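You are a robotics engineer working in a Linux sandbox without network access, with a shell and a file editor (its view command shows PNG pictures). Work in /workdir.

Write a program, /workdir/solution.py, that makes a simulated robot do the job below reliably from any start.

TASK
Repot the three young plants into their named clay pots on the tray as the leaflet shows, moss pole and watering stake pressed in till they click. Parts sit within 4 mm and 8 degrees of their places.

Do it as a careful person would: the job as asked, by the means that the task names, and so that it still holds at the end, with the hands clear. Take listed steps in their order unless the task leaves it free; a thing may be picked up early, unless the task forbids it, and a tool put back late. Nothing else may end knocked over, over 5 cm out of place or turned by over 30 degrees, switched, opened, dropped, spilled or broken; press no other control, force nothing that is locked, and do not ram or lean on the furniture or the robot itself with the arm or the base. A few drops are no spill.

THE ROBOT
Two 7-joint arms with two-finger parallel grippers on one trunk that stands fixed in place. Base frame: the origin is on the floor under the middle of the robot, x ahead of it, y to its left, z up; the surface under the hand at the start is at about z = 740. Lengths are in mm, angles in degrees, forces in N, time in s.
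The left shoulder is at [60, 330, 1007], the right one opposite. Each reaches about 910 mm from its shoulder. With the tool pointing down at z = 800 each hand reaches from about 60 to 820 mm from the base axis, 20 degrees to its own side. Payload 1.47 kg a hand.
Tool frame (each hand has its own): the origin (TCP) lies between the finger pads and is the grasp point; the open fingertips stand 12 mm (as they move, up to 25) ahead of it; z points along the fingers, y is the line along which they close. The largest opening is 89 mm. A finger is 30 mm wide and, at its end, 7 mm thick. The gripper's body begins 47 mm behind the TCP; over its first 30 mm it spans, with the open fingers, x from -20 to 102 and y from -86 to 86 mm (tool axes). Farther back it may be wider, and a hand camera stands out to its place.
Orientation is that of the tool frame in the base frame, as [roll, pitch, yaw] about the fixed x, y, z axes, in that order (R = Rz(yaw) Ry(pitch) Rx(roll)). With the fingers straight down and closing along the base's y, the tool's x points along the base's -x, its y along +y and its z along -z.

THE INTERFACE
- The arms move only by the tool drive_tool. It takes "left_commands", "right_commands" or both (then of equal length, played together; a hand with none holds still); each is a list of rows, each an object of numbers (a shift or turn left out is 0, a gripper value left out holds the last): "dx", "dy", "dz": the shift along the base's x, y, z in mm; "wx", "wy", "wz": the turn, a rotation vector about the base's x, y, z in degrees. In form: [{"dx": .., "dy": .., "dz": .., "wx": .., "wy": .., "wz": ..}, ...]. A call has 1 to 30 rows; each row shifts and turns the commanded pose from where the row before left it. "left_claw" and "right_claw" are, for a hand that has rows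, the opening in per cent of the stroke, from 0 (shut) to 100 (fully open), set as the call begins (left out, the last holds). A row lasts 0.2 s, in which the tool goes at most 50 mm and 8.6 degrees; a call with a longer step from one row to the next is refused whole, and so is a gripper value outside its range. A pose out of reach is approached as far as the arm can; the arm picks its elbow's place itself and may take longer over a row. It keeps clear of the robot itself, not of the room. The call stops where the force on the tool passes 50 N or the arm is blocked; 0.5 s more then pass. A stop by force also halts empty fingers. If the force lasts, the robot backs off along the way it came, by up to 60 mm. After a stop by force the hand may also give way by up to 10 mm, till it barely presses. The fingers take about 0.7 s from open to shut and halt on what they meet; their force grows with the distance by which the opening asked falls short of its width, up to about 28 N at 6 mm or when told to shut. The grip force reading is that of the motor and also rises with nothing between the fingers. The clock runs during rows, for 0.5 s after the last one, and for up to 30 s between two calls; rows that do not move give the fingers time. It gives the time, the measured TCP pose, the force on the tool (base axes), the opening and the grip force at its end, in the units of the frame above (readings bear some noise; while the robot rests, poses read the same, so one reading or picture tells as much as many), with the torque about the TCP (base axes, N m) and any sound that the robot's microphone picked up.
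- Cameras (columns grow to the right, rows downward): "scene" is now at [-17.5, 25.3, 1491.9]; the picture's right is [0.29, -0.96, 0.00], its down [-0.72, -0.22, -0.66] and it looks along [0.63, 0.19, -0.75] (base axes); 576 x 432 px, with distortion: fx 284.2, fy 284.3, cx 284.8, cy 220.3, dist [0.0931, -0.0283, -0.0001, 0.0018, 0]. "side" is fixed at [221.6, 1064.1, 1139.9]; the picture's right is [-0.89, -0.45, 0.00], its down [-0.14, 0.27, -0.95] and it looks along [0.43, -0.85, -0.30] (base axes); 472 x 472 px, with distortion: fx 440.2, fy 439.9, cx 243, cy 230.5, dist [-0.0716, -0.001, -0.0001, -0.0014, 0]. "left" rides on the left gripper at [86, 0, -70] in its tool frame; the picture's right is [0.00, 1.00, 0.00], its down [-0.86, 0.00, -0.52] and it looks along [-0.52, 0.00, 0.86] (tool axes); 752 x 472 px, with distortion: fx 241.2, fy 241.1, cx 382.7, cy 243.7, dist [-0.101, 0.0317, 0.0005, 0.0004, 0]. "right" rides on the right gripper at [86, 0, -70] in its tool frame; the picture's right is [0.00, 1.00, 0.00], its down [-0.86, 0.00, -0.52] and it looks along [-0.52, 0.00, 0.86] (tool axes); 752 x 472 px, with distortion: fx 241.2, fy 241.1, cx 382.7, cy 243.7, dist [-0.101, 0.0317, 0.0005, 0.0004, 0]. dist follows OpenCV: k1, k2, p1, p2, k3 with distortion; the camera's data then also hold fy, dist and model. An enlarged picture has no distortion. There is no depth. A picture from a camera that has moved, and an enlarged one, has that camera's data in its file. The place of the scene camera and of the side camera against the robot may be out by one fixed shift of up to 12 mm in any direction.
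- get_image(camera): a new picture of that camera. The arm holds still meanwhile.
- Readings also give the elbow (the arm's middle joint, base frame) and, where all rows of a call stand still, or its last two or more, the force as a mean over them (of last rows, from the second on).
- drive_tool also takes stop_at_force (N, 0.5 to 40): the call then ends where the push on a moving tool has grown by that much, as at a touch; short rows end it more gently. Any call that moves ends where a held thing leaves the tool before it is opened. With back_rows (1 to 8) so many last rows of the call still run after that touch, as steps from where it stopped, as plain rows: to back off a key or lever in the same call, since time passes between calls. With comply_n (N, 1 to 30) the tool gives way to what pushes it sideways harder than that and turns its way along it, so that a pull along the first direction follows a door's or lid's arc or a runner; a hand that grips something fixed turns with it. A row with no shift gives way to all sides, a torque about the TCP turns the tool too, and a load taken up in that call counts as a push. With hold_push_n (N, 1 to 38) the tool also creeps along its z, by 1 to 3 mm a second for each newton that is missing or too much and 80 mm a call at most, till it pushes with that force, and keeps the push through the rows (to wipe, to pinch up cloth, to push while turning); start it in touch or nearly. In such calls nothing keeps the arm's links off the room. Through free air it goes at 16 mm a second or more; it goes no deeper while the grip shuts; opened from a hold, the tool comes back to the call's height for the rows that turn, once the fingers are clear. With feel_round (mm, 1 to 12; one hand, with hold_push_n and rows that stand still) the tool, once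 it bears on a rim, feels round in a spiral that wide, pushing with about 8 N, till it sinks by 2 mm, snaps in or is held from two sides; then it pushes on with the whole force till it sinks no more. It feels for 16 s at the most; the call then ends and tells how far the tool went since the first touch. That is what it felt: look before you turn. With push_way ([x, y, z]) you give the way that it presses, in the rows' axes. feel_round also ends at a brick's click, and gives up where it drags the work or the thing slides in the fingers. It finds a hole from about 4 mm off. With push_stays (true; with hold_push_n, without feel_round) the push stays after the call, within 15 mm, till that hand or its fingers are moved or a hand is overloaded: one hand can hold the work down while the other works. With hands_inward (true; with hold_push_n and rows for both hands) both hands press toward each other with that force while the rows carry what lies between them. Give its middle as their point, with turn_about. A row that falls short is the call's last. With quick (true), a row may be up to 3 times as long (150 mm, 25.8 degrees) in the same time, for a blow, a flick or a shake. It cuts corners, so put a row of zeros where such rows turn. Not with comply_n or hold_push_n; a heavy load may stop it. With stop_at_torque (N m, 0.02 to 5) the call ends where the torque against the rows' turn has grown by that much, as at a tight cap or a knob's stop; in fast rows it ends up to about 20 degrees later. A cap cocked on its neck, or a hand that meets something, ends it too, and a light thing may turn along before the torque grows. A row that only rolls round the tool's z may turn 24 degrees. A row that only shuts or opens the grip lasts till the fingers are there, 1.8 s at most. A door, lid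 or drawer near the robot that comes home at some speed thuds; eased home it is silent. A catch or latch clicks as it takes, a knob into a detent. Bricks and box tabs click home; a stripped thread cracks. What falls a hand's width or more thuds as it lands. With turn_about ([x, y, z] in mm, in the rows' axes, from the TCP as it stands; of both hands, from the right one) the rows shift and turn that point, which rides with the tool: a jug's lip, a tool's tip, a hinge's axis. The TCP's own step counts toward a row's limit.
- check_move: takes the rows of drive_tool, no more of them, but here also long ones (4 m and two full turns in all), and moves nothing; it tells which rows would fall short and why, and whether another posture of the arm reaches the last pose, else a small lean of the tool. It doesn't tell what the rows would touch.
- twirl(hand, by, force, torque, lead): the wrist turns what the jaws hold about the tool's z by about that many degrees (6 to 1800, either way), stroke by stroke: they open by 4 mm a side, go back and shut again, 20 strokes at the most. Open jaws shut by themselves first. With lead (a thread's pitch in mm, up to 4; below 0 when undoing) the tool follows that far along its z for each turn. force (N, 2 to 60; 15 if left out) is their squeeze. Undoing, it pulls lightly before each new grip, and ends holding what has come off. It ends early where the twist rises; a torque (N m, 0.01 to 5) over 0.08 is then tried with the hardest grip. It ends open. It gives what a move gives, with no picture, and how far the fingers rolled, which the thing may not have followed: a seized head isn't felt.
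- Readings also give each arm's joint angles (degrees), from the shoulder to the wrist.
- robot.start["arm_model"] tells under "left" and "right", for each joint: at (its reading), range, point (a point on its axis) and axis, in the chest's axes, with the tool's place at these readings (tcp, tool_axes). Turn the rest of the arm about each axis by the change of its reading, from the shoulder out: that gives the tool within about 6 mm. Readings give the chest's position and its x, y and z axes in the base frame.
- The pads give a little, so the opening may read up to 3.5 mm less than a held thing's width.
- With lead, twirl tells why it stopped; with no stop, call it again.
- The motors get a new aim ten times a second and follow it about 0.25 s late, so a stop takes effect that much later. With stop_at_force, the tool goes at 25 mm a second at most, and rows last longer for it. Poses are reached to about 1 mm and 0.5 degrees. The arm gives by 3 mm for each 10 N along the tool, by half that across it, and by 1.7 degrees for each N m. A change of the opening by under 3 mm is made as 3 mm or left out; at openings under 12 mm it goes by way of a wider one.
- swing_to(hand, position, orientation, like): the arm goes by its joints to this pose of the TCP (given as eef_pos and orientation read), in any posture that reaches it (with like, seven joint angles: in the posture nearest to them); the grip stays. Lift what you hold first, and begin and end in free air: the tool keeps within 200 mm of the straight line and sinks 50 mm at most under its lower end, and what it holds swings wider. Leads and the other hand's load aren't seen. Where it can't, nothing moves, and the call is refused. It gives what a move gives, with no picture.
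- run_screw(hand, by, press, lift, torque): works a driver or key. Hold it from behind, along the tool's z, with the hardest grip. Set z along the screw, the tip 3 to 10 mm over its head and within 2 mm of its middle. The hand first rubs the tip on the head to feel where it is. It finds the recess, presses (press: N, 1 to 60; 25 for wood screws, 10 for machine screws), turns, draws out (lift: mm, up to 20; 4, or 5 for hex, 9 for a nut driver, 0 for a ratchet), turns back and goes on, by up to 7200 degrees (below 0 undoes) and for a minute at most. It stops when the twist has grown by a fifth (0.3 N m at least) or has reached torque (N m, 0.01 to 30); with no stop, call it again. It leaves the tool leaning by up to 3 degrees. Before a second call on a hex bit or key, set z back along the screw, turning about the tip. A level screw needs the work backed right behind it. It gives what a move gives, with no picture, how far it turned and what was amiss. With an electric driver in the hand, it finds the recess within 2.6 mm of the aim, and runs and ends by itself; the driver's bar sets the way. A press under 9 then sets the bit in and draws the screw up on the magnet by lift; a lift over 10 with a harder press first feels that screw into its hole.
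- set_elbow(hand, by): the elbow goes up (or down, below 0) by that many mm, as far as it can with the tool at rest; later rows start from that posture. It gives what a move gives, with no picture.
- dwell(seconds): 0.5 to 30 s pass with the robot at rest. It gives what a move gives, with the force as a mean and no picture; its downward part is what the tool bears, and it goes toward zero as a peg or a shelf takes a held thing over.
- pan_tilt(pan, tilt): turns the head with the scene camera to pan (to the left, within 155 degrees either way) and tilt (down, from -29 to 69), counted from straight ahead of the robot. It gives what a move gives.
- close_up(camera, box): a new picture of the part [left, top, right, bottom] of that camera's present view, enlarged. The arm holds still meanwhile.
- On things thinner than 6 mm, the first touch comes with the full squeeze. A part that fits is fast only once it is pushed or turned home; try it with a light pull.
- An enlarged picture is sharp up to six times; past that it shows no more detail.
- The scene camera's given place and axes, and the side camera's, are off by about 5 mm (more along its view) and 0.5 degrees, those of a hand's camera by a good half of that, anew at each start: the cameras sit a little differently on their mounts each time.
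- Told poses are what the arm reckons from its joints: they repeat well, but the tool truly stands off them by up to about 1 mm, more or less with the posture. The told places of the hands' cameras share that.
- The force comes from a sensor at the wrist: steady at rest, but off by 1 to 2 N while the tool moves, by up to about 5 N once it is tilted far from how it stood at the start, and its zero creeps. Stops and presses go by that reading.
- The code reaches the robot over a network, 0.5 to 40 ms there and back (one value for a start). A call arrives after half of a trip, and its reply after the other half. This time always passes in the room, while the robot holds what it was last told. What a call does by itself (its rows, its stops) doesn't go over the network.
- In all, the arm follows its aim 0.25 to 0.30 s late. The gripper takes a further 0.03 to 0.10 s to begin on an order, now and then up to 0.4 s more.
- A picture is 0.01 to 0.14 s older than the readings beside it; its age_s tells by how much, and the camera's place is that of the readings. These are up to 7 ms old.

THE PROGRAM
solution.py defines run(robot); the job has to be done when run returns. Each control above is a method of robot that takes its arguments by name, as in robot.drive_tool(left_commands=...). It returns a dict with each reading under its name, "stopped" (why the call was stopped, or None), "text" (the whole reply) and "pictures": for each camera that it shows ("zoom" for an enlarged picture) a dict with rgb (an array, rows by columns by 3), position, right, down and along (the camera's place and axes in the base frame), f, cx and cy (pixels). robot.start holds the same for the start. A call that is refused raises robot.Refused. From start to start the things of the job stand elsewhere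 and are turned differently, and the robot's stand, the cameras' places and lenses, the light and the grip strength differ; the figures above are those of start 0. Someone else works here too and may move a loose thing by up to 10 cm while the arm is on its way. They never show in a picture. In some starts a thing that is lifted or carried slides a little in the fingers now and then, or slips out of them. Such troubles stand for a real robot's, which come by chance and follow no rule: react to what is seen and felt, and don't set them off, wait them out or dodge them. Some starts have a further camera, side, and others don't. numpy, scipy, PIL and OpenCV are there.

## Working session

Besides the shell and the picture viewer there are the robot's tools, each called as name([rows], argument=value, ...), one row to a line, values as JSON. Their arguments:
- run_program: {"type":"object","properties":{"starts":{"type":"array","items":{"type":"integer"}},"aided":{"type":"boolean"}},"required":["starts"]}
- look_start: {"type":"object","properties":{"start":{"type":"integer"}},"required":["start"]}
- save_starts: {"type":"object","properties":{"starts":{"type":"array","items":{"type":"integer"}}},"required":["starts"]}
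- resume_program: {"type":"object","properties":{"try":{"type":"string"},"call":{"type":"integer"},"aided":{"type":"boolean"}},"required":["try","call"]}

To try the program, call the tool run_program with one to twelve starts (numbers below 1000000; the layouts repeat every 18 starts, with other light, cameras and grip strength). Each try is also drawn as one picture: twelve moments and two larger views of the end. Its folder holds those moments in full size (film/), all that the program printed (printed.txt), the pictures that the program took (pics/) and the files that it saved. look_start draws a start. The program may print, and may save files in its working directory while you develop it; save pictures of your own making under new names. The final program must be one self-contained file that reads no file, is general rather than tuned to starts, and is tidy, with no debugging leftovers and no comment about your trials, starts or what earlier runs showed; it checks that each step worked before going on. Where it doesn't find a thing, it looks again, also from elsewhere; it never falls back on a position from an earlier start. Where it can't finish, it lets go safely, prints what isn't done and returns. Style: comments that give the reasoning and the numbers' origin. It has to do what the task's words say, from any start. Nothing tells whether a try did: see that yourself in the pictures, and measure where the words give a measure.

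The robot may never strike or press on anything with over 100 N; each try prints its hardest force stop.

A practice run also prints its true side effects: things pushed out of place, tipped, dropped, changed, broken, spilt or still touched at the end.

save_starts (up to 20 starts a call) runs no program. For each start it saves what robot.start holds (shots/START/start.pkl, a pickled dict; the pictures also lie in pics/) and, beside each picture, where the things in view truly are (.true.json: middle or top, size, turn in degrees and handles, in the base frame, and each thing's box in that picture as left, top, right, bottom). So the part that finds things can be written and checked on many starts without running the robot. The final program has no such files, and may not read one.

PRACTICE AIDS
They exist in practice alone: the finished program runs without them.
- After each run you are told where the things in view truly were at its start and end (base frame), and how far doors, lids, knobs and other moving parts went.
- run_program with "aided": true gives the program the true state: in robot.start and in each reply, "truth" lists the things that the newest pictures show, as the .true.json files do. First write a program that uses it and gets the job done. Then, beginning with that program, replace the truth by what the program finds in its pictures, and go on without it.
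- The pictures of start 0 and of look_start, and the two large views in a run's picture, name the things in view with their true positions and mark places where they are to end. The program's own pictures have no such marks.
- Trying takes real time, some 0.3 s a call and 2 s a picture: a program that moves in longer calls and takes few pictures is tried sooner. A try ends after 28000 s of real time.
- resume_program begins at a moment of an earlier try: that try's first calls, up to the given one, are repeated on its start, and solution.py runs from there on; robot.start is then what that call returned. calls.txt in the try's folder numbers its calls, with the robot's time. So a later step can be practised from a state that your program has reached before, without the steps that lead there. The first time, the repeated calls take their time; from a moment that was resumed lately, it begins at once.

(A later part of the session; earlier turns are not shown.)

```bash
cd /workdir && ls && wc -l src/* && cat build.sh && cat src/80_job.py
```

```text
__pycache__
a.png
a10.png
a11.png
a9.png
b.png
ba.py
build.sh
c.png
cal.pkl
calfit.py
carve.py
carved.pkl
collect_tail.py
d.png
data.py
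dev.py
dist.py
e1.py
e2.py
e3.py
ed.py
exp_tail.py
fake.py
grip.py
hist.py
kin0.py
lay.py
lib0.py
log_tail.py
m0.png
m1.png
m2.png
mont.py
moves.py
o1
o10.txt
o10a.txt
o10b.txt
o11.txt
o2
o9.txt
old_routes.py
pics
prof.py
rect.py
rectv.py
runs
sh.py
shots
showc.py
solution.py
src
src_old1
src_old2
src_old3
src_old4
start0
summ.py
survey_tail.py
t1.py
t10.py
t11.py
t12.py
t13.py
t14.py
t15.py
t16.py
t17.py
t18.py
t19.py
t2.py
t20.py
t21.py
t22.py
t23.py
t24.py
t25.py
t26.py
t27.py
t28.py
t29.py
t3.py
t30.py
t31.py
t32.py
t33.py
t34.py
t35.py
t36.py
t37.py
t38.py
t39.py
t4.py
t40.py
t41.py
t42.py
t43.py
t44.py
t45.py
t46.py
t47.py
t48.py
t49.py
t5.py
t50.py
t6.py
t7.py
t8.py
t9.py
t_kin.py
tile.py
tri.py
tri2.py
truth_tail.py
    91 src/10_geometry.py
   189 src/20_arm.py
    39 src/30_motion0.py
    62 src/40_camera.py
   144 src/45_fit.py
   333 src/50_things.py
   188 src/60_routes.py
   101 src/65_hands.py
   264 src/70_plans.py
    26 src/72_mount.py
   119 src/74_finding.py
   103 src/76_survey.py
   101 src/78_eyes.py
   321 src/80_job.py
  2081 total
#!/bin/bash
cd /workdir; cat $(ls src/[0-9]*.py | grep -v '0\.py$') "$@" > solution.py; python3 -m py_compile solution.py; wc -l solution.py


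# ---------------------------------------------------------------- the job

class Job:
    ROUNDS = 14

    def __init__(self, robot):
        self.robot, self.state = robot, robot.start
        self.hands = [Hand(self, "left", 1), Hand(self, "right", -1)]
        self.bench = Bench()
        # The move under way, and the canes that were heard to click.
        self.move, self.fast = None, set()

    # ------------------------------------------------------------ the arms in free air

    def routers(self, hand):
        space = self.bench.space(without=[hand.load])
        return [Router(hand.kinematics, space, hand.balls(), ease) for ease in (0.0, 0.4, 1.0)]

    def rise(self, hand):
        legs = next((legs for router in self.routers(hand) for legs, _ in router.climbs(hand.angles, hand.tool)), None)
        if legs is None:
            # Even the slimmest margins leave no way, so it is felt for: back along the fingers, then up.
            hand.feel(hand.tool @ pose((0, 0, -30)), 8.0)
            if hand.feel(shifted(hand.tool, (Router.HIGH - hand.tool[2, 3]) * UP), 8.0) or hand.tool[2, 3] < Router.HIGH - 60:
                raise Trouble(f"no free way up for the {hand.name} hand")
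        elif legs:
            hand.follow(legs)

    def swing(self, hand, angles):
        self.rise(hand)
        for goals in ([angles], [hand.kinematics.postures(hand.rest)[0], angles]):
            if all(self.try_swings(hand, goal) for goal in goals):
                return
        raise Trouble(f"no free way to swing the {hand.name} arm")

    def try_swings(self, hand, goal):
        start = hand.angles
        if np.abs(start - goal).max() < 1:
            return True
        for stops in self.routers(hand)[0].swings(start, goal):
            try:
                for angles in stops:
                    hand.swing(angles)
                return True
            except self.robot.Refused:
                if np.abs(start - hand.angles).max() > 1:
                    break
        return False

    def park(self, hand):
        if not hand.at_rest:
            self.swing(hand, hand.kinematics.postures(hand.rest)[0])

    def park_both(self):
        for hand in self.hands:
            self.park(hand)

    def lead(self, hand, angles):
        """Swings an arm to a posture over the bench, with the other out of its way."""
        self.park(self.hands[hand is self.hands[0]])
        self.swing(hand, angles)

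    # ------------------------------------------------------------ one move

    def pick(self, move):
        hand, thing, self.move = move.hand, move.thing, move
        top, legs, _ = move.descent
        self.lead(hand, top)
        hand.gape = move.gape
        hand.follow(legs, **hand.claw(move.gape))
        self.eyes.find(hand, thing, 15)
        move.source = thing.T
        hand.exit, grasp, _ = move.pick_poses()
        hand.settle(hand.exit, 2.0)
        if hand.feel(grasp, 5.0):
            raise Trouble(f"the fingers met something on their way to the {thing.name}")
        # Someone may have moved it while the hand came in.
        self.eyes.find(hand, thing, 6)
        move.source = thing.T
        _, grasp, lifted = move.pick_poses()
        hand.settle(grasp, 1.0)
        hand.set_claw(0)
        if not move.width - 4.5 < hand.opening < move.width + 14:
            raise Trouble(f"the fingers did not close on the {thing.name}")
        # The jaws have pushed it to their middle.
        hand.load, hand.hold = thing, shifted(inverse(hand.tool) @ thing.T, (0, -(inverse(hand.tool) @ grasp)[1, 3], 0))
        way_back, hand.exit = hand.exit, None
        if hand.feel(shifted(hand.tool, 20 * UP), 14.0):
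            hand.load, hand.exit, thing.T = None, way_back, move.source
            raise Trouble(f"the {thing.name} sticks")
        if isinstance(thing, Pot):
            self.eyes.unread.add(thing)
        hand.glide(lifted)

    def carry(self, move):
        hand, (above, seat, _) = move.hand, move.put_poses()
        ways = (router.carry(hand.angles, hand.tool, above, [seat])[0] for router in self.routers(hand))
        legs = next((legs for legs in ways if legs is not None), None)
        if legs is None:
            raise Trouble(f"no free way to carry the {move.thing.name}")
        if legs:
            hand.follow(legs, (32.0, 7.0))

    def aim(self, move):
        """Takes a look, and gives the tool's pose that puts the load on its target. A lean that the load has taken in
        the fingers is made up for as far as there is room for the hand; the pot's cone rights the rest."""
        hand, thing = move.hand, move.thing
        holder, place = self.bench.home(thing) if move.final else (None, None)
        self.eyes.watch(hand, holder)
        if move.final:
            move.target = self.bench.home(thing)[1] @ inverse(place) @ move.target
        plain = move.target @ move.grip
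        plain = shifted(plain, (move.target - plain @ hand.hold)[:3, 3])
        seats = Leg(move.target @ inverse(hand.hold), plain).at([0, 0.5, 1])
        gaps = self.bench.space([thing]).gaps(placed(seats, hand_balls(move.width)))
        return seats[np.argmax(gaps >= min(gaps[-1] - 1, 1))]

    def lower(self, move):
        """Feels the load down into its place. Where it lands on an edge, it is looked at again and tried a little aside."""
        hand, thing = move.hand, move.thing
        above, lift = hand.tool, thing.lift_at(move.target)
        blocked = False
        if lift > thing.guarded + 25:
            seat = self.aim(move)
            hand.settle(shifted(seat, lift * UP), 3.0)
            blocked = hand.feel(shifted(seat, thing.guarded * UP), 6.0)
        for aside in () if blocked else (*np.zeros((2, 3)), *ring(4.0, 0, 6), *ring(7.5, 0, 10)):
            seat = shifted(self.aim(move), aside)
            hand.settle(shifted(seat, thing.guarded * UP), 0.7)
            falls = move.final and thing.drop
            if not hand.feel(shifted(seat, (0 if falls else -9) * UP), 4.0, 3.0) and not falls:
                break
            if hand.tool[2, 3] < seat[2, 3] + thing.entry:
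                return
            hand.glide(shifted(seat, thing.guarded * UP))
        hand.feel(above, 10.0)
        raise Trouble(f"the {thing.name} does not go into its place")

    @staticmethod
    def press(hand):
        """A cane clicks at about 15 N. Where the hand goes down and the force doesn't come, the cane slides in the fingers."""
        for force in (17.0, 21.0, 26.0):
            if hand.clicked or not hand.feel(shifted(hand.tool, -14 * UP), force, 1.5):
                break

    def thumb(self, hand, cane):
        """Pushes on the cane's top with the lower edge of the shut fingertips, which needs no friction."""
        axes, start = hand.tool[:3, :3], hand.tool
        edge = axes @ (13 * np.clip(-4 * axes[2, 0], -1, 1), 0, tip_reach(0))
        over = pose(cane.at + (cane.length + 12) * UP - edge, axes)
        beside = shifted(start, max(over[2, 3] - start[2, 3], 0) * UP)
        hand.set_claw(0)
        if not (hand.feel(beside, 6.0) or hand.feel(over, 6.0)) and hand.feel(shifted(over, -20 * UP), 4.0, 3.0):
            self.press(hand)
            hand.glide(over)
        hand.feel(beside, 6.0)

    def let_go(self, move):
        """The way out is planned from the grip as it was taken, so a hand that has slid goes back there, barely open."""
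        hand, thing = move.hand, move.thing
        stand = upright(*thing.at[:2], move.target[2, 3], yaw_of(thing.T))
        hand.load, thing.T, planned = None, shifted(stand, -thing.drop * move.final * UP), stand @ move.grip
        if norm((planned - hand.tool)[:3, 3]) > 3.5 or norm(turn_between(planned, hand.tool)) > 2:
            hand.set_claw(min(hand.opening + 10, move.release))
            hand.feel(planned, 4.0)
        hand.exit = hand.tool @ pose(move.way_out)
        self.back_out(hand, move.release)

    @staticmethod
    def back_out(hand, gape):
        goal, hand.exit = hand.exit, None
        hand.set_claw(gape)
        if hand.feel(goal, 8.0):
            raise Trouble(f"the {hand.name} hand met something on its way out")

    def put(self, move):
        hand, thing = move.hand, move.thing
        self.carry(move)
        hand.clicked, clicks = False, move.final and isinstance(thing, Cane)
        self.lower(move)
        if clicks:
            self.press(hand)
            if hand.clicked:
                self.fast.add(thing)
        self.let_go(move)
        self.eyes.find(hand, thing, 10)
        if clicks and not hand.clicked:
            self.thumb(hand, thing)
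            if not hand.clicked:
                raise Trouble(f"the {thing.name} did not click")
            self.fast.add(thing)

    # ------------------------------------------------------------ after trouble

    def put_back(self, move):
        """Where it came from, else on a free spot nearby; failing that, it is lowered gently where it is."""
        hand, thing, planner = move.hand, move.thing, Planner(self.bench, move.thing)
        spots = [upright(*T[:3, 3], yaw_of(thing.T)) for T in planner.spots if yaw_of(T) == 0]
        move.final = False
        for target in [move.source, *sorted(spots, key=lambda T: norm(T[:3, 3] - thing.at))[:5]]:
            way_out = planner.access(move.k, target, True)[1]
            if way_out is not None:
                move.target, move.way_out = target, way_out
                try:
                    return self.put(move)
                except Trouble:
                    if hand.load is None:
                        raise
        hand.feel(shifted(hand.tool, (BENCH - 5 - thing.at[2]) * UP), 4.0)
        move.target = thing.T
        return self.let_go(move)

    def free_hands(self):
        for hand in self.hands:
            if hand.load is not None:
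                self.put_back(self.move)
            elif hand.exit is not None:
                self.back_out(hand, self.move.gape)

    # ------------------------------------------------------------ the steps

    def plan(self, thing):
        hands, place = [(hand, 0.5 * hand.at_rest) for hand in self.hands], self.bench.home(thing)[1]
        return Planner(self.bench, thing).choose(hands, [place @ upright(0, 0, thing.drop, turn) for turn in thing.turns])

    def bring(self, thing):
        """Takes a part home, if need be by way of stopovers on the bench where the grip is changed."""
        moves = []
        for _ in range(5):
            if not (moves and Planner(self.bench, thing).renewed(moves[0])):
                moves = self.plan(thing)
            if not moves:
                raise Trouble(f"no grip found for the {thing.name}")
            move = moves.pop(0)
            self.pick(move)
            self.put(move)
            if move.final:
                break
        if not self.bench.is_home(thing):
            raise Trouble(f"the {thing.name} does not sit in its place")

    def set_aside(self):
        """A disc that lies so close to the tray that the pots would leave no room for the hand is moved away first."""
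        bench, hands = self.bench, [(hand, 0) for hand in self.hands]
        for disc in filter(self.is_open, bench.discs):
            now = [pot.T for pot in bench.pots]
            for pot in bench.pots:
                pot.T = bench.home(pot)[1]
            hemmed_in = not self.plan(disc)
            for pot, T in zip(bench.pots, now):
                pot.T = T
            if hemmed_in:
                planner = Planner(bench, disc)
                for move in planner.chain(hands, disc.T, [T for T in planner.spots if T[0, 3] < 600], 0, np.inf, 20):
                    move.final = False
                    self.pick(move)
                    self.put(move)

    def is_open(self, thing):
        return not self.bench.is_home(thing) or isinstance(thing, Cane) and thing not in self.fast

    def open_parts(self):
        """What is still to do, in the leaflet's order. The plants go in from the right, which leaves the hands most room."""
        bench = self.bench
        return [thing for thing in (*bench.pots, *bench.discs, *bench.plants[::-1], *bench.canes) if self.is_open(thing)]

    def place_pots(self):
        """Their labels are read before, and again in the rings, where a pot that has turned in the fingers is set right."""
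        bench = self.bench
        self.eyes.read_labels()
        if any(map(self.is_open, bench.pots)):
            self.set_aside()
        for angle in (6.0, 5.0, 6.0):
            for pot, plant in zip(bench.pots, bench.plants):
                if not bench.is_home(pot, angle=angle) and (self.is_open(pot) or self.is_open(plant)):
                    self.bring(pot)
            self.eyes.read_labels()

    def do_steps(self):
        self.place_pots()
        for thing in self.open_parts():
            self.bring(thing)
            # The task allows 4 mm and 8 degrees, of which the measuring takes some.
            if isinstance(thing, Plant) and not self.bench.is_home(thing, 3.5, 5.0):
                self.bring(thing)

    def work(self):
        """Round by round: look at all, then do what is open. Trouble ends a round; the same one thrice ends the work."""
        troubles = []
        for _ in range(self.ROUNDS):
            try:
                self.free_hands()
                self.eyes.survey()
                if not self.open_parts():
                    return
                self.do_steps()
            except (Trouble, self.robot.Refused) as trouble:
                print(f"Looking again, as {trouble}.")
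                troubles.append(str(trouble))
                if self.move is not None:
                    self.move.thing.shun(self.move.k)
                if troubles.count(str(trouble)) == 3:
                    return

    def withdraw(self):
        for step in (self.free_hands, *(partial(self.park, hand) for hand in self.hands)):
            try:
                step()
            except (Trouble, self.robot.Refused) as trouble:
                print(f"While withdrawing: {trouble}.")


def run(robot):
    job = Job(robot)
    job.work()
    job.withdraw()
    left = job.open_parts()
    print("Not in place: " + ", ".join(thing.name for thing in left) + "." if left else "All three plants are repotted.")
```

```bash
cd /workdir && cat src/65_hands.py && cat src/50_things.py
```

```text
# ---------------------------------------------------------------- moving a hand

class Trouble(Exception):
    """A step did not go as it should."""


class Hand:
    STROKE = 88.8

    def __init__(self, rig, name, side):
        self.rig, self.name, self.side = rig, name, side
        self.kinematics = Kinematics(rig.state["arm_model"][name], np.array(rig.state["chest position"]))
        self.gape = self.STROKE
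        # The part in the fingers, its pose in the tool's frame, and the pose to back out to from round a part.
        self.load, self.hold, self.exit = None, None, None
        self.clicked = False
        # Beside the bench, where the arm hides nothing from the head and is out of the other's way.
        self.rest = pose((220, 800 * side, 1130), tool_axes(65 * side, 20, 90 * side))

    def reading(self, key):
        return np.array(self.rig.state[f"{self.name}_{key}"], float)

    @property
    def tool(self):
        return pose(self.reading("eef_pos"), Rotation.from_euler("xyz", self.reading("orientation"), degrees=True).as_matrix())

    @property
    def angles(self):
        return self.reading("joint angles")

    @property
    def opening(self):
        return float(self.reading("opening"))

    @property
    def at_rest(self):
        return norm(self.tool[:3, 3] - self.rest[:3, 3]) < 20

    def balls(self):
        if self.load is None:
            return hand_balls(self.gape)
        return np.vstack([hand_balls(round(self.opening)), placed(self.hold, self.load.balls)[0]])

    def call(self, rows, **options):
        self.rig.state = self.rig.robot.drive_tool(**{self.name + "_commands": rows}, **options)
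        self.clicked |= any(line.startswith("heard") and "snap" in line for line in self.rig.state["text"].splitlines())
        if self.load is not None:
            self.load.T = self.tool @ self.hold
            # The thinnest thing that is held, a pot's rim, reads 10.5 mm.
            if self.opening < 6:
                lost, self.load.T, self.load = self.load, None, None
                raise Trouble(f"the {lost.name} slipped out of the fingers")
        return self.rig.state["stopped"]

    def drive(self, tools, **options):
        """Through the poses, one a row, and one row at rest. Gives why it was stopped, or None."""
        tools = [self.tool, *tools]
        rows = [dict(zip(("dx", "dy", "dz", "wx", "wy", "wz"), np.r_[b[:3, 3] - a[:3, 3], turn_between(a, b)].tolist()))
                for a, b in zip(tools, tools[1:])] + [{}]
        for part in np.array_split(np.array(rows), (len(rows) + 29) // 30):
            stopped = self.call(list(part), **options)
            if stopped:
                return stopped
        return None

    def follow(self, legs, pace=(44.0, 7.8), **options):
        stopped = self.drive([tool for leg in legs for tool in leg.paced(*pace)], **options)
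        if stopped:
            raise Trouble(f"the {self.name} arm was stopped: {stopped}")
        if norm(self.tool[:3, 3] - legs[-1].end[:3, 3]) > 8 or norm(turn_between(self.tool, legs[-1].end)) > 4:
            raise Trouble(f"the {self.name} arm fell short")

    def glide(self, goal, pace=(22.0, 5.0), **options):
        self.follow([Leg(self.tool, goal)], pace, **options)

    def settle(self, goal, within=0.5):
        """A move ends up to 1.5 mm off; a second, short one takes that out."""
        for _ in range(2):
            if norm(self.tool[:3, 3] - goal[:3, 3]) > within or norm(turn_between(self.tool, goal)) > within / 2:
                self.glide(goal)

    def feel(self, goal, force, step=5.0):
        """Straight toward goal till the push grows by force. True if something was touched."""
        return bool(self.drive(Leg(self.tool, goal).steps(step, 2.0), stop_at_force=force))

    def claw(self, gape):
        return {self.name + "_claw": float(np.clip(100 * gape / self.STROKE, 0, 100))}

    def set_claw(self, gape):
        self.gape = gape
        self.call([{}], **self.claw(gape))

    def swing(self, angles):
        goal = self.kinematics.chain(angles)[0]
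        orientation = Rotation.from_matrix(goal[:3, :3]).as_euler("xyz", degrees=True)
        self.rig.state = self.rig.robot.swing_to(hand=self.name, position=goal[:3, 3].tolist(),
                                                 orientation=orientation.tolist(), like=np.array(angles).tolist())
        if self.rig.state["stopped"]:
            raise Trouble(f"the {self.name} arm was stopped: {self.rig.state['stopped']}")


# ---------------------------------------------------------------- the parts
# Sizes are measured on close pictures. Each part's frame stands at the middle of its foot.

BENCH = 740.0


def lathe(profile, centre=(0, 0), spacing=4.0):
    """Surface points of a profile [(radius, z), ...] turned about the vertical."""
    steps = [np.linspace(a, b, int(norm(np.subtract(a, b)) / spacing) + 2)[:-1] for a, b in zip(profile, profile[1:])]
    return np.vstack([ring(r, z, int(2 * np.pi * r / spacing) + 1, centre) for r, z in np.vstack(steps + [profile[-1:]])])


def sheet(corner, edge_a, edge_b, spacing=5.0):
    a, b = (np.linspace(0, 1, int(norm(edge) / spacing) + 2) for edge in (edge_a, edge_b))
    return (np.array(corner, float) + a[:, None, None] * np.array(edge_a) + b[None, :, None] * np.array(edge_b)).reshape(-1, 3)


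def walls(length, width, height, spacing=5.0):
    corners = np.array([(1, 1, 0), (-1, 1, 0), (-1, -1, 0), (1, -1, 0), (1, 1, 0)]) * (length / 2, width / 2, 0)
    return np.vstack([sheet(a, b - a, height * UP, spacing) for a, b in zip(corners, corners[1:])])


def slab(centre, length, width, height):
    top = sheet((-length / 2, -width / 2, height), (length, 0, 0), (0, width, 0), 14)
    return np.vstack([walls(length, width, height, 14), top]) + (*centre, BENCH)


def stalk(joints, radius=2.6):
    line = np.vstack([np.linspace(a, b, int(norm(np.subtract(a, b)) / 3) + 2) for a, b in zip(joints, joints[1:])])
    return (line[:, None] + ring(radius, 0, 6)).reshape(-1, 3)


def leaf(base, tip, blade):
    """The two halves of a leaf's border, from its stalk to its tip. The blade gives one half in hundredths of the rib:
    along it, across it and out of its plane."""
    rib = np.subtract(tip, base)
    side = unit(np.cross(UP, rib))
    return [base + np.array(blade) / 100 @ np.array([rib, way * norm(rib) * side, np.cross(rib, side)]) for way in (1, -1)]


def leaf_surface(half):
    border = np.vstack([np.linspace(a, b, 3, endpoint=False) for a, b in zip(half, half[1:])])
    rib = half[-1] - half[0]
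    feet = half[0] + np.clip((border - half[0]) @ rib / (rib @ rib) - 0.1, 0, 1)[:, None] * rib
    return np.linspace(feet, border, 7).reshape(-1, 3)


def leaf_edges(half):
    runs = np.diff(half, axis=0)
    outward = np.cross(unit(runs), unit(np.cross(half[:-1] - half[0], runs).sum(0)))
    return np.vstack([np.c_[half[:-1] + share * runs, unit(runs), outward, np.tile(GREEN, (len(runs), 1))] for share in (0.12, 0.37, 0.63, 0.88)])


def first_hit(eye, points, triangles):
    """Where the ray from the eye to each point first meets a triangle, in parts of its length; inf where it meets none."""
    corners = triangles - eye
    weights = np.einsum("tij,nj->nti", np.linalg.pinv(corners.transpose(0, 2, 1)), points - eye)
    return np.where((weights > 0).all(-1), 1 / np.maximum(weights.sum(-1), 1e-9), np.inf).min(1)


def as_balls(points, radius=2.0, grain=11.0):
    _, first = np.unique(np.round(points / grain), axis=0, return_index=True)
    return np.c_[points[first], np.full(len(first), radius)]


class Thing:
    """A part on the bench; T is its pose as last seen. A part that is carried also has: slack, how much wider
    than the grip the fingers stand on the way in and out; lifts, the rise that frees it on the bench and in
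    a holder; turns, the yaws that look alike; guarded, the height over its place from which it is aimed; entry, the
    height at which it is past all that it could land on; drop, how far it has to fall. sure is the match from which
    it counts as seen, swivel how many degrees it may well turn in the fingers, noise how many millimetres its place
    there is seen amiss, and sunk how much of it a holder hides."""

    turns, round = (0.0,), False
    drop, guarded, entry, sure, swivel, noise, sunk = 0.0, 16.0, 5.5, 0.5, 0.2, 2.5, 0.0
    screens = np.zeros((0, 4))

    def __init__(self, name, cloud):
        self.name, self.cloud, self.balls = name, cloud, as_balls(cloud)
        self.T, self.table = None, None

    @property
    def at(self):
        return self.T[:3, 3]

    def points(self):
        return apply(self.T, self.cloud)

    def outline(self, eye):
        """The edges that a camera at eye (in the part's frame) should see."""
        return np.vstack(self.edges(eye))

    def lift_at(self, T):
        """The straight rise that frees the part where it stands, at T."""
        return self.lifts[int(T[2, 3] > BENCH + 7)]

    def grip_table(self):
        """The tool's poses on the part, the width between the fingers, and how much each grip is disliked."""
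        if self.table is None:
            self.table = [np.array(column, float) for column in zip(*self.grips())]
        return self.table

    def shun(self, k):
        """After trouble with a grip, another is tried first."""
        self.grip_table()[2][k] += 8


class Tray(Thing):
    """Its x runs to the right along the rings, as in the leaflet."""

    PITCH, FLOOR = 135.0, 4.0

    def __init__(self):
        rings = [lathe([(38, 4), (40, 12), (45, 12)], (k * self.PITCH, 0)) for k in (-1, 0, 1)]
        super().__init__("tray", np.vstack([walls(410, 125, 20), *rings]))

    def edges(self, eye):
        rim, foot = box_edges(411.5, 126.5, 19, TEAL, 20), box_edges(405, 120, 2, TEAL, 20)
        return [rim[~facing(eye, rim, 0.15)], foot[facing(eye, foot, 0.15)],
                *(circle_edge(radius, 12, way * LIGHT, 24, (k * self.PITCH, 0)) for radius, way in ((45, 1), (40, -1)) for k in (-1, 0, 1))]

    def ring(self, k):
        return self.T @ pose((k * self.PITCH, 0, self.FLOOR))

    @staticmethod
    def bears(T, point):
        """Whether the point is over the floor of a tray at T."""
        return bool(np.all(np.abs(apply(inverse(T), point)[:2]) < (200, 60)))


class Pack(Thing):
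    """Its x runs from the elephant ear's cup to the monstera's."""

    PITCH, FLOOR = 115.0, 8.0

    def __init__(self):
        cups = [lathe([(35, 4), (44, 68), (47.5, 71), (47, 75), (44, 75)], (k * self.PITCH, 0)) for k in (-1, 0, 1)]
        super().__init__("nursery pack", np.vstack([walls(322, 85, 4), *cups]))
        self.screens = np.array([(k * self.PITCH, 0, z, 41 + z / 10) for k in (-1, 0, 1) for z in (20, 45)])

    def edges(self, eye):
        rims = np.vstack([circle_edge(48, 74, -LIGHT, 32, (k * self.PITCH, 0)) for k in (-1, 0, 1)])
        plate = box_edges(322, 85, 2, -LIGHT)
        return [rims[~facing(eye, rims, 0.13)], plate[facing(eye, plate, -0.15)]]

    def cup(self, k):
        return self.T @ pose((k * self.PITCH, 0, self.FLOOR))


class Block(Thing):
    """Its x runs from the stake's hole to the pole's."""

    def __init__(self):
        top = sheet((-52, -20, 38), np.array([104, 0, 0]), np.array([0, 40, 0]))
        super().__init__("cane block", np.vstack([walls(116, 60, 5), walls(104, 40, 38), top]))

    def edges(self, eye):
        top, base = box_edges(104, 44, 38, WARM, spacing=5), box_edges(116, 60, 3, WARM, spacing=5)
        return [top[~facing(eye, top, -0.2)], base[facing(eye, base, -0.2)]]

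    def hole(self, k):
        return self.T @ pose((30 * k, 0, 6))


class Leaflet(Thing):
    """An A3 card that leans back on a stand; only its place matters. Its x runs to the right along its lower edge."""

    SLOPE = np.array([0.0, 134.0, 265.0])

    def __init__(self):
        super().__init__("leaflet", np.vstack([sheet((-212, 0, 0), (424, 0, 0), edge, 8) for edge in (self.SLOPE, (0, 193, 0))]))

    def edges(self, eye):
        sides = [line_edge((way * 210, 3, 6), (way * 210, 0, 0) + 0.4 * self.SLOPE, (way, 0, 0), LIGHT) for way in (1, -1)]
        return [line_edge((-205, 0, 1), (205, 0, 1), (0, -1, 0), LIGHT, 40), *sides]


class Pot(Thing):
    """Too wide for the jaws, so it is pinched by its rim. Its two labels face its y and -y;
    their lettering reaches that many degrees to either side."""

    FLOOR, HEIGHT = 5.0, 101.0
    round = True
    slack, lifts, turns = (22, 16), (35.0, 35.0), (0.0, 180.0)

    def __init__(self, name, lettering):
        self.lettering = lettering
        super().__init__(name, lathe([(0, 8), (31, 8), (48.7, 100), (53, 101), (54.5, 98), (54, 82), (49, 81), (35.7, 0)]))

    def edges(self, eye):
        outer, foot = circle_edge(54.6, 99.4, ANY, 72), circle_edge(35.7, 0, ANY)
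        return [outer[~facing(eye, outer, 0.1)], circle_edge(49, 100.6, -LIGHT, 72), foot[facing(eye, foot, 0.3)],
                flank_edges(eye, (37.3, 8), (45.3, 57), ANY)]

    def grips(self):
        """The pads lie along the wall, which leans by 10 degrees; about their normal the hand may tilt freely."""
        for azimuth in range(0, 360, 15):
            for tilt in (0, 15, -15, 30, -30, 45, -45):
                for roll in (0, 180):
                    axes = rot((1, 0, 0), -10) @ tool_axes(0, tilt, roll)
                    yield upright(0, 0, 0, azimuth) @ pose((0, 50.3, 95), axes), 10, (tilt / 40) ** 2


class Disc(Thing):
    THICK = 8.0
    drop, entry, round = 23.0, 10.0, True
    slack, lifts, turns = (20, 7), (35.0, 90.0), np.arange(0.0, 360, 30)

    def __init__(self, name):
        super().__init__(name, lathe([(28, 0), (28, 8), (6, 8), (6, 28), (4, 31), (0, 31)], spacing=3.0))

    def edges(self, eye):
        top, foot = circle_edge(28, self.THICK, LIGHT), circle_edge(28, 2, LIGHT)
        return [top[~facing(eye, top)], foot[facing(eye, top)]]

    def grips(self):
        """The fingertips take only the top 10 mm of the peg, so that they reach as deep into the pot as can be."""
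        for azimuth in range(0, 360, 30):
            for tilt in (0, 8, 16, 24, 40, 55, 65):
                for roll in (0, 180):
                    axes = tool_axes(azimuth, tilt, roll)
                    yield pose((0, 0, 21 + tilt / 7), axes) @ pose((0, 0, tilt / 5.5 - tip_reach(12))), 12, (tilt / 30) ** 2


class Plant(Thing):
    """A root ball with a stout stub to hold it by; the leaves lean toward its -y."""

    SOCKET, SEAT = (0.0, 22.0), 40.0
    guarded, entry, sure, swivel, noise = 36.0, 16.0, 0.42, 3.0, 4.6
    slack, lifts = (22, 30), (40.0, 105.0)

    def __init__(self, name, stub, top, girths, blade, shoots, holds):
        self.stub, self.top, self.girths, self.holds = stub, top, girths, holds
        self.joints = [np.array(joints, float) for joints, _ in shoots]
        halves = [half for joints, tip in shoots for half in leaf(joints[-1], tip, blade)]
        self.borders = np.vstack([leaf_edges(half) for half in halves])
        self.leaves = np.vstack([leaf_surface(half) for half in halves])
        self.facets = np.array([(0.9 * half[0] + 0.1 * half[-1], a, b) for half in halves for a, b in zip(half, half[1:])])
        self.stalks = np.vstack([stalk(joints) for joints in self.joints])
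        self.ball = lathe([(0, 0), (30, 0), (41, 68), (36, 74), (0, 76)])
        self.screens = as_balls(lathe([(5, 80), (5, top)], stub), 5.0, 7.0)
        super().__init__(name, np.vstack([self.ball, lathe([(8.5, 72), (8.5, top), (0, top)], stub), self.leaves, self.stalks]))

    def edges(self, eye):
        soil, foot = circle_edge(41.3, 70.5, WARM, 64), circle_edge(29, 0, WARM, 24)
        edges = [soil[~facing(eye, soil, 0.16)], foot[facing(eye, foot, 0.2)], flank_edges(eye, (30.2, 6), (39.2, 62), WARM),
                 flank_edges(eye, (self.girths[0], 84), (self.girths[0], self.top - 12), WARM if self.stub[1] > 0 else GREEN, 12, self.stub)]
        # A leaf that is seen edge-on shows its curl rather than its border.
        slant = np.sum(np.cross(self.borders[:, 3:6], self.borders[:, 6:9]) * unit(eye - self.borders[:, :3]), 1)
        edges.append(self.borders[np.abs(slant) > 0.25])
        if self.stub[1] < 0:
            edges += [circle_edge(radius, 76, way * LIGHT, 24, self.SOCKET) for radius, way in ((11, 1), (7.7, -1))]
        for joints in self.joints:
            for a, b in zip(joints, joints[1:]):
                side = self.girths[1] * unit(np.cross(b - a, eye - a))
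                edges.append(np.vstack([line_edge(a + d, b + d, unit(d), GREEN, int(norm(b - a) / 6) + 2)[1:] for d in (side, -side)]))
        return edges

    def outline(self, eye):
        """Leaves hide what is behind them, and green doesn't show against them."""
        edges = super().outline(eye)
        hit = first_hit(eye, edges[:, :3] + 2.5 * edges[:, 6:9], self.facets)
        return edges[hit > np.where((edges[:, 9:] == GREEN).all(1), 100, 1)]

    def grips(self):
        """The jaws are centred on all that comes between them, stalks included."""
        core = np.vstack([self.stalks, lathe([(8.5, 72), (8.5, self.top)], self.stub, 1.5)])
        for azimuths, tilt, roll, height, beyond, aside, lean, dislike in self.holds:
            for azimuth in azimuths:
                axes = rot(heading(azimuth), lean * np.sign(heading(azimuth)[0])) @ tool_axes(azimuth, tilt, roll)
                tool = pose((*self.stub, height), axes) @ pose((aside, 0, beyond - 24))
                x, y, z = apply(inverse(tool), core).T
                y = y[(np.abs(x) < 15) & (np.abs(z + 3) < 27)]
                yield tool @ pose((0, (y.min() + y.max()) / 2, 0)), round(np.ptp(y)), dislike


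class Cane(Thing):
    """The moss pole or the watering stake: a peg of 32 mm under a body that is held near its top."""

    PEG = 32.0
    guarded, entry, swivel, noise, sunk = 44.0, 22.0, 2.5, 2.0, 30.0
    slack, turns, round = (26, 14), np.arange(0.0, 360, 15), True

    def __init__(self, name, body, lift):
        super().__init__(name, lathe([(0, 0), (5, 4), (5, self.PEG), *body, (0, body[-1][1])], spacing=3.0))
        self.body, (self.radius, self.length) = body, body[-1]
        self.lifts = (50.0, lift)

    def edges(self, eye):
        """Seen from the side, only the lower end tells how far off the cane is and how it leans."""
        top = circle_edge(self.radius + 0.2, self.length, WARM if eye[2] > self.length + 30 else ANY, 32)
        edges = [top[facing(eye, top) == (eye[2] < self.length)],
                 *(flank_edges(eye, a, b, WARM, int((b[1] - a[1]) / 5)) for a, b in zip(self.body, self.body[1:]))]
        if norm(eye[:2]) > 80:
            shoulder = circle_edge(*self.body[0], ANY, 48)
            edges += [shoulder[facing(eye, shoulder, 0.1)], flank_edges(eye, (1, -3.5), (4.6, 7.5), ANY, 7), flank_edges(eye, (4.6, 9), (4.6, 22), ANY, 4)]
        return edges + [circle_edge(10.5, self.length, -LIGHT, 32)] * bool(self.length < 150 < eye[2])

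    def grips(self):
        """The camera should be well to the side, from where it sees the peg."""
        for azimuth in range(0, 360, 15):
            for tilt in (0, 15, 30, 45, 60, 75):
                for roll in (0, 180):
                    tool = pose((0, 0, self.length - 14), tool_axes(azimuth, tilt, roll)) @ pose((0, 0, -5))
                    yield tool, round(2 * self.radius), (tilt / 60) ** 2 + 3 * (norm((tool @ MOUNT)[:2, 3]) < 90)


def make_plants():
    """Each shoot is its stalk's bends and its leaf's tip, triangulated from pictures."""
    return [Plant("monstera", (0, -8), 133, (8.1, 1.8),
                  [(-4, 1, 5), (-20, 7, 2), (-29, 21, 2), (-21, 36, 4), (-8, 43, 3), (11, 46, 1), (36, 45, 4), (65, 32, 2), (100, 0, 0)],
                  [([(-3.5, -13.5, 86), (-10.5, -16, 97), (-16, -19, 110), (-19.5, -22.6, 130), (-22.3, -27, 166)], (-40, -42.5, 126)),
                   ([(3.5, -13.5, 86), (10.5, -16, 97), (16, -19, 110), (19.5, -22.6, 130), (22.3, -27, 175.5)], (40, -42.5, 135.5)),
                   ([(0, -14, 86), (0, -19, 110), (0, -24, 140), (0, -30.2, 211.4)], (0, -58.2, 162.8))],
                  [((2,), 84, 180, 105, 14, 0, 4.5, 2), ((178,), 80, 180, 106, 14, 0, 4.5, 2),
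                   ((44,), 85, 180, 110, 11, 0, 7, 0.5), ((130,), 84, 180, 111, 11, 0, 7, 0), ((-43,), 60, 180, 105, 12, 0, 5, 0),
                   ((43,), 75, 180, 101, 10, 0, 7, 0.5), ((-90,), 45, 180, 114, -0.5, 0, 0, 0)]),
            Plant("money tree", (0, 8), 146, (8.8, 1.55),
                  [(-3, 1, 7), (-21, 28, 1), (-16, 52, -9), (3, 72, -18), (15, 58, -7), (19, 46, 2), (38, 57, -1), (62, 59, -6),
                   (58, 37, 3), (48, 18, 10), (72, 12, 6), (100, 0, 0)],
                  [([(0, 1.5, 129), (-6, -2.6, 135), (-13.5, -9, 148), (-21.5, -18.5, 179.5)], (-44, -46.8, 170.5)),
                   ([(0, 1.5, 129), (6, -2.6, 135), (13, -8, 148), (21.5, -18.5, 189.5)], (44, -46.8, 181)),
                   ([(0, 1.5, 129), (0, -6, 148), (0, -14.5, 175), (0, -26, 212.5)], (0, -62.4, 204))],
                  [(range(-180, 1, 15), 60, 180, 106, 14, 0, 0, 0), (range(-180, 180, 15), 75, 180, 105, 12, 0, 0, 0),
                   (range(-135, -44, 15), 40, 0, 104, 12, 0, 0, 0), (range(-180, 180, 15), 85, 180, 107, 12, 0, 0, 0.5)]),
            Plant("elephant ear", (0, -12), 124, (9.7, 2.8),
                  [(-6, 2, 0), (-19, 4, 2), (-30, 12, 1), (-35, 23, 1), (-25, 38, 1), (-13, 45, 0), (8, 48, 0), (32, 47, 1), (59, 35, 0), (100, 0, 0)],
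                  [([(-1, -21, 82), (-4, -23.6, 110), (-6.4, -28, 140), (-8.3, -34.5, 185), (-10.7, -39.5, 229.8)], (-18.1, -57.8, 168.2)),
                   ([(1, -22, 82), (8, -24.5, 110), (13.3, -27.5, 140), (18.1, -34.8, 184.5)], (29, -48.6, 135.3))],
                  [((-81,), 30, 0, 102, 13, 0, 0, 0.5), ((-81,), 45, 0, 104, 11, 0, 0, 0), ((-81,), 60, 180, 105, 11, 0, 0, 0), ((-81,), 75, 180, 106, 10, 0, 0, 0),
                   ((-22,), 72, 180, 108, 13, 0, 4.5, 0.5), ((-3,), 77, 180, 108, 15, 0, 4.5, 0.5)])]
```

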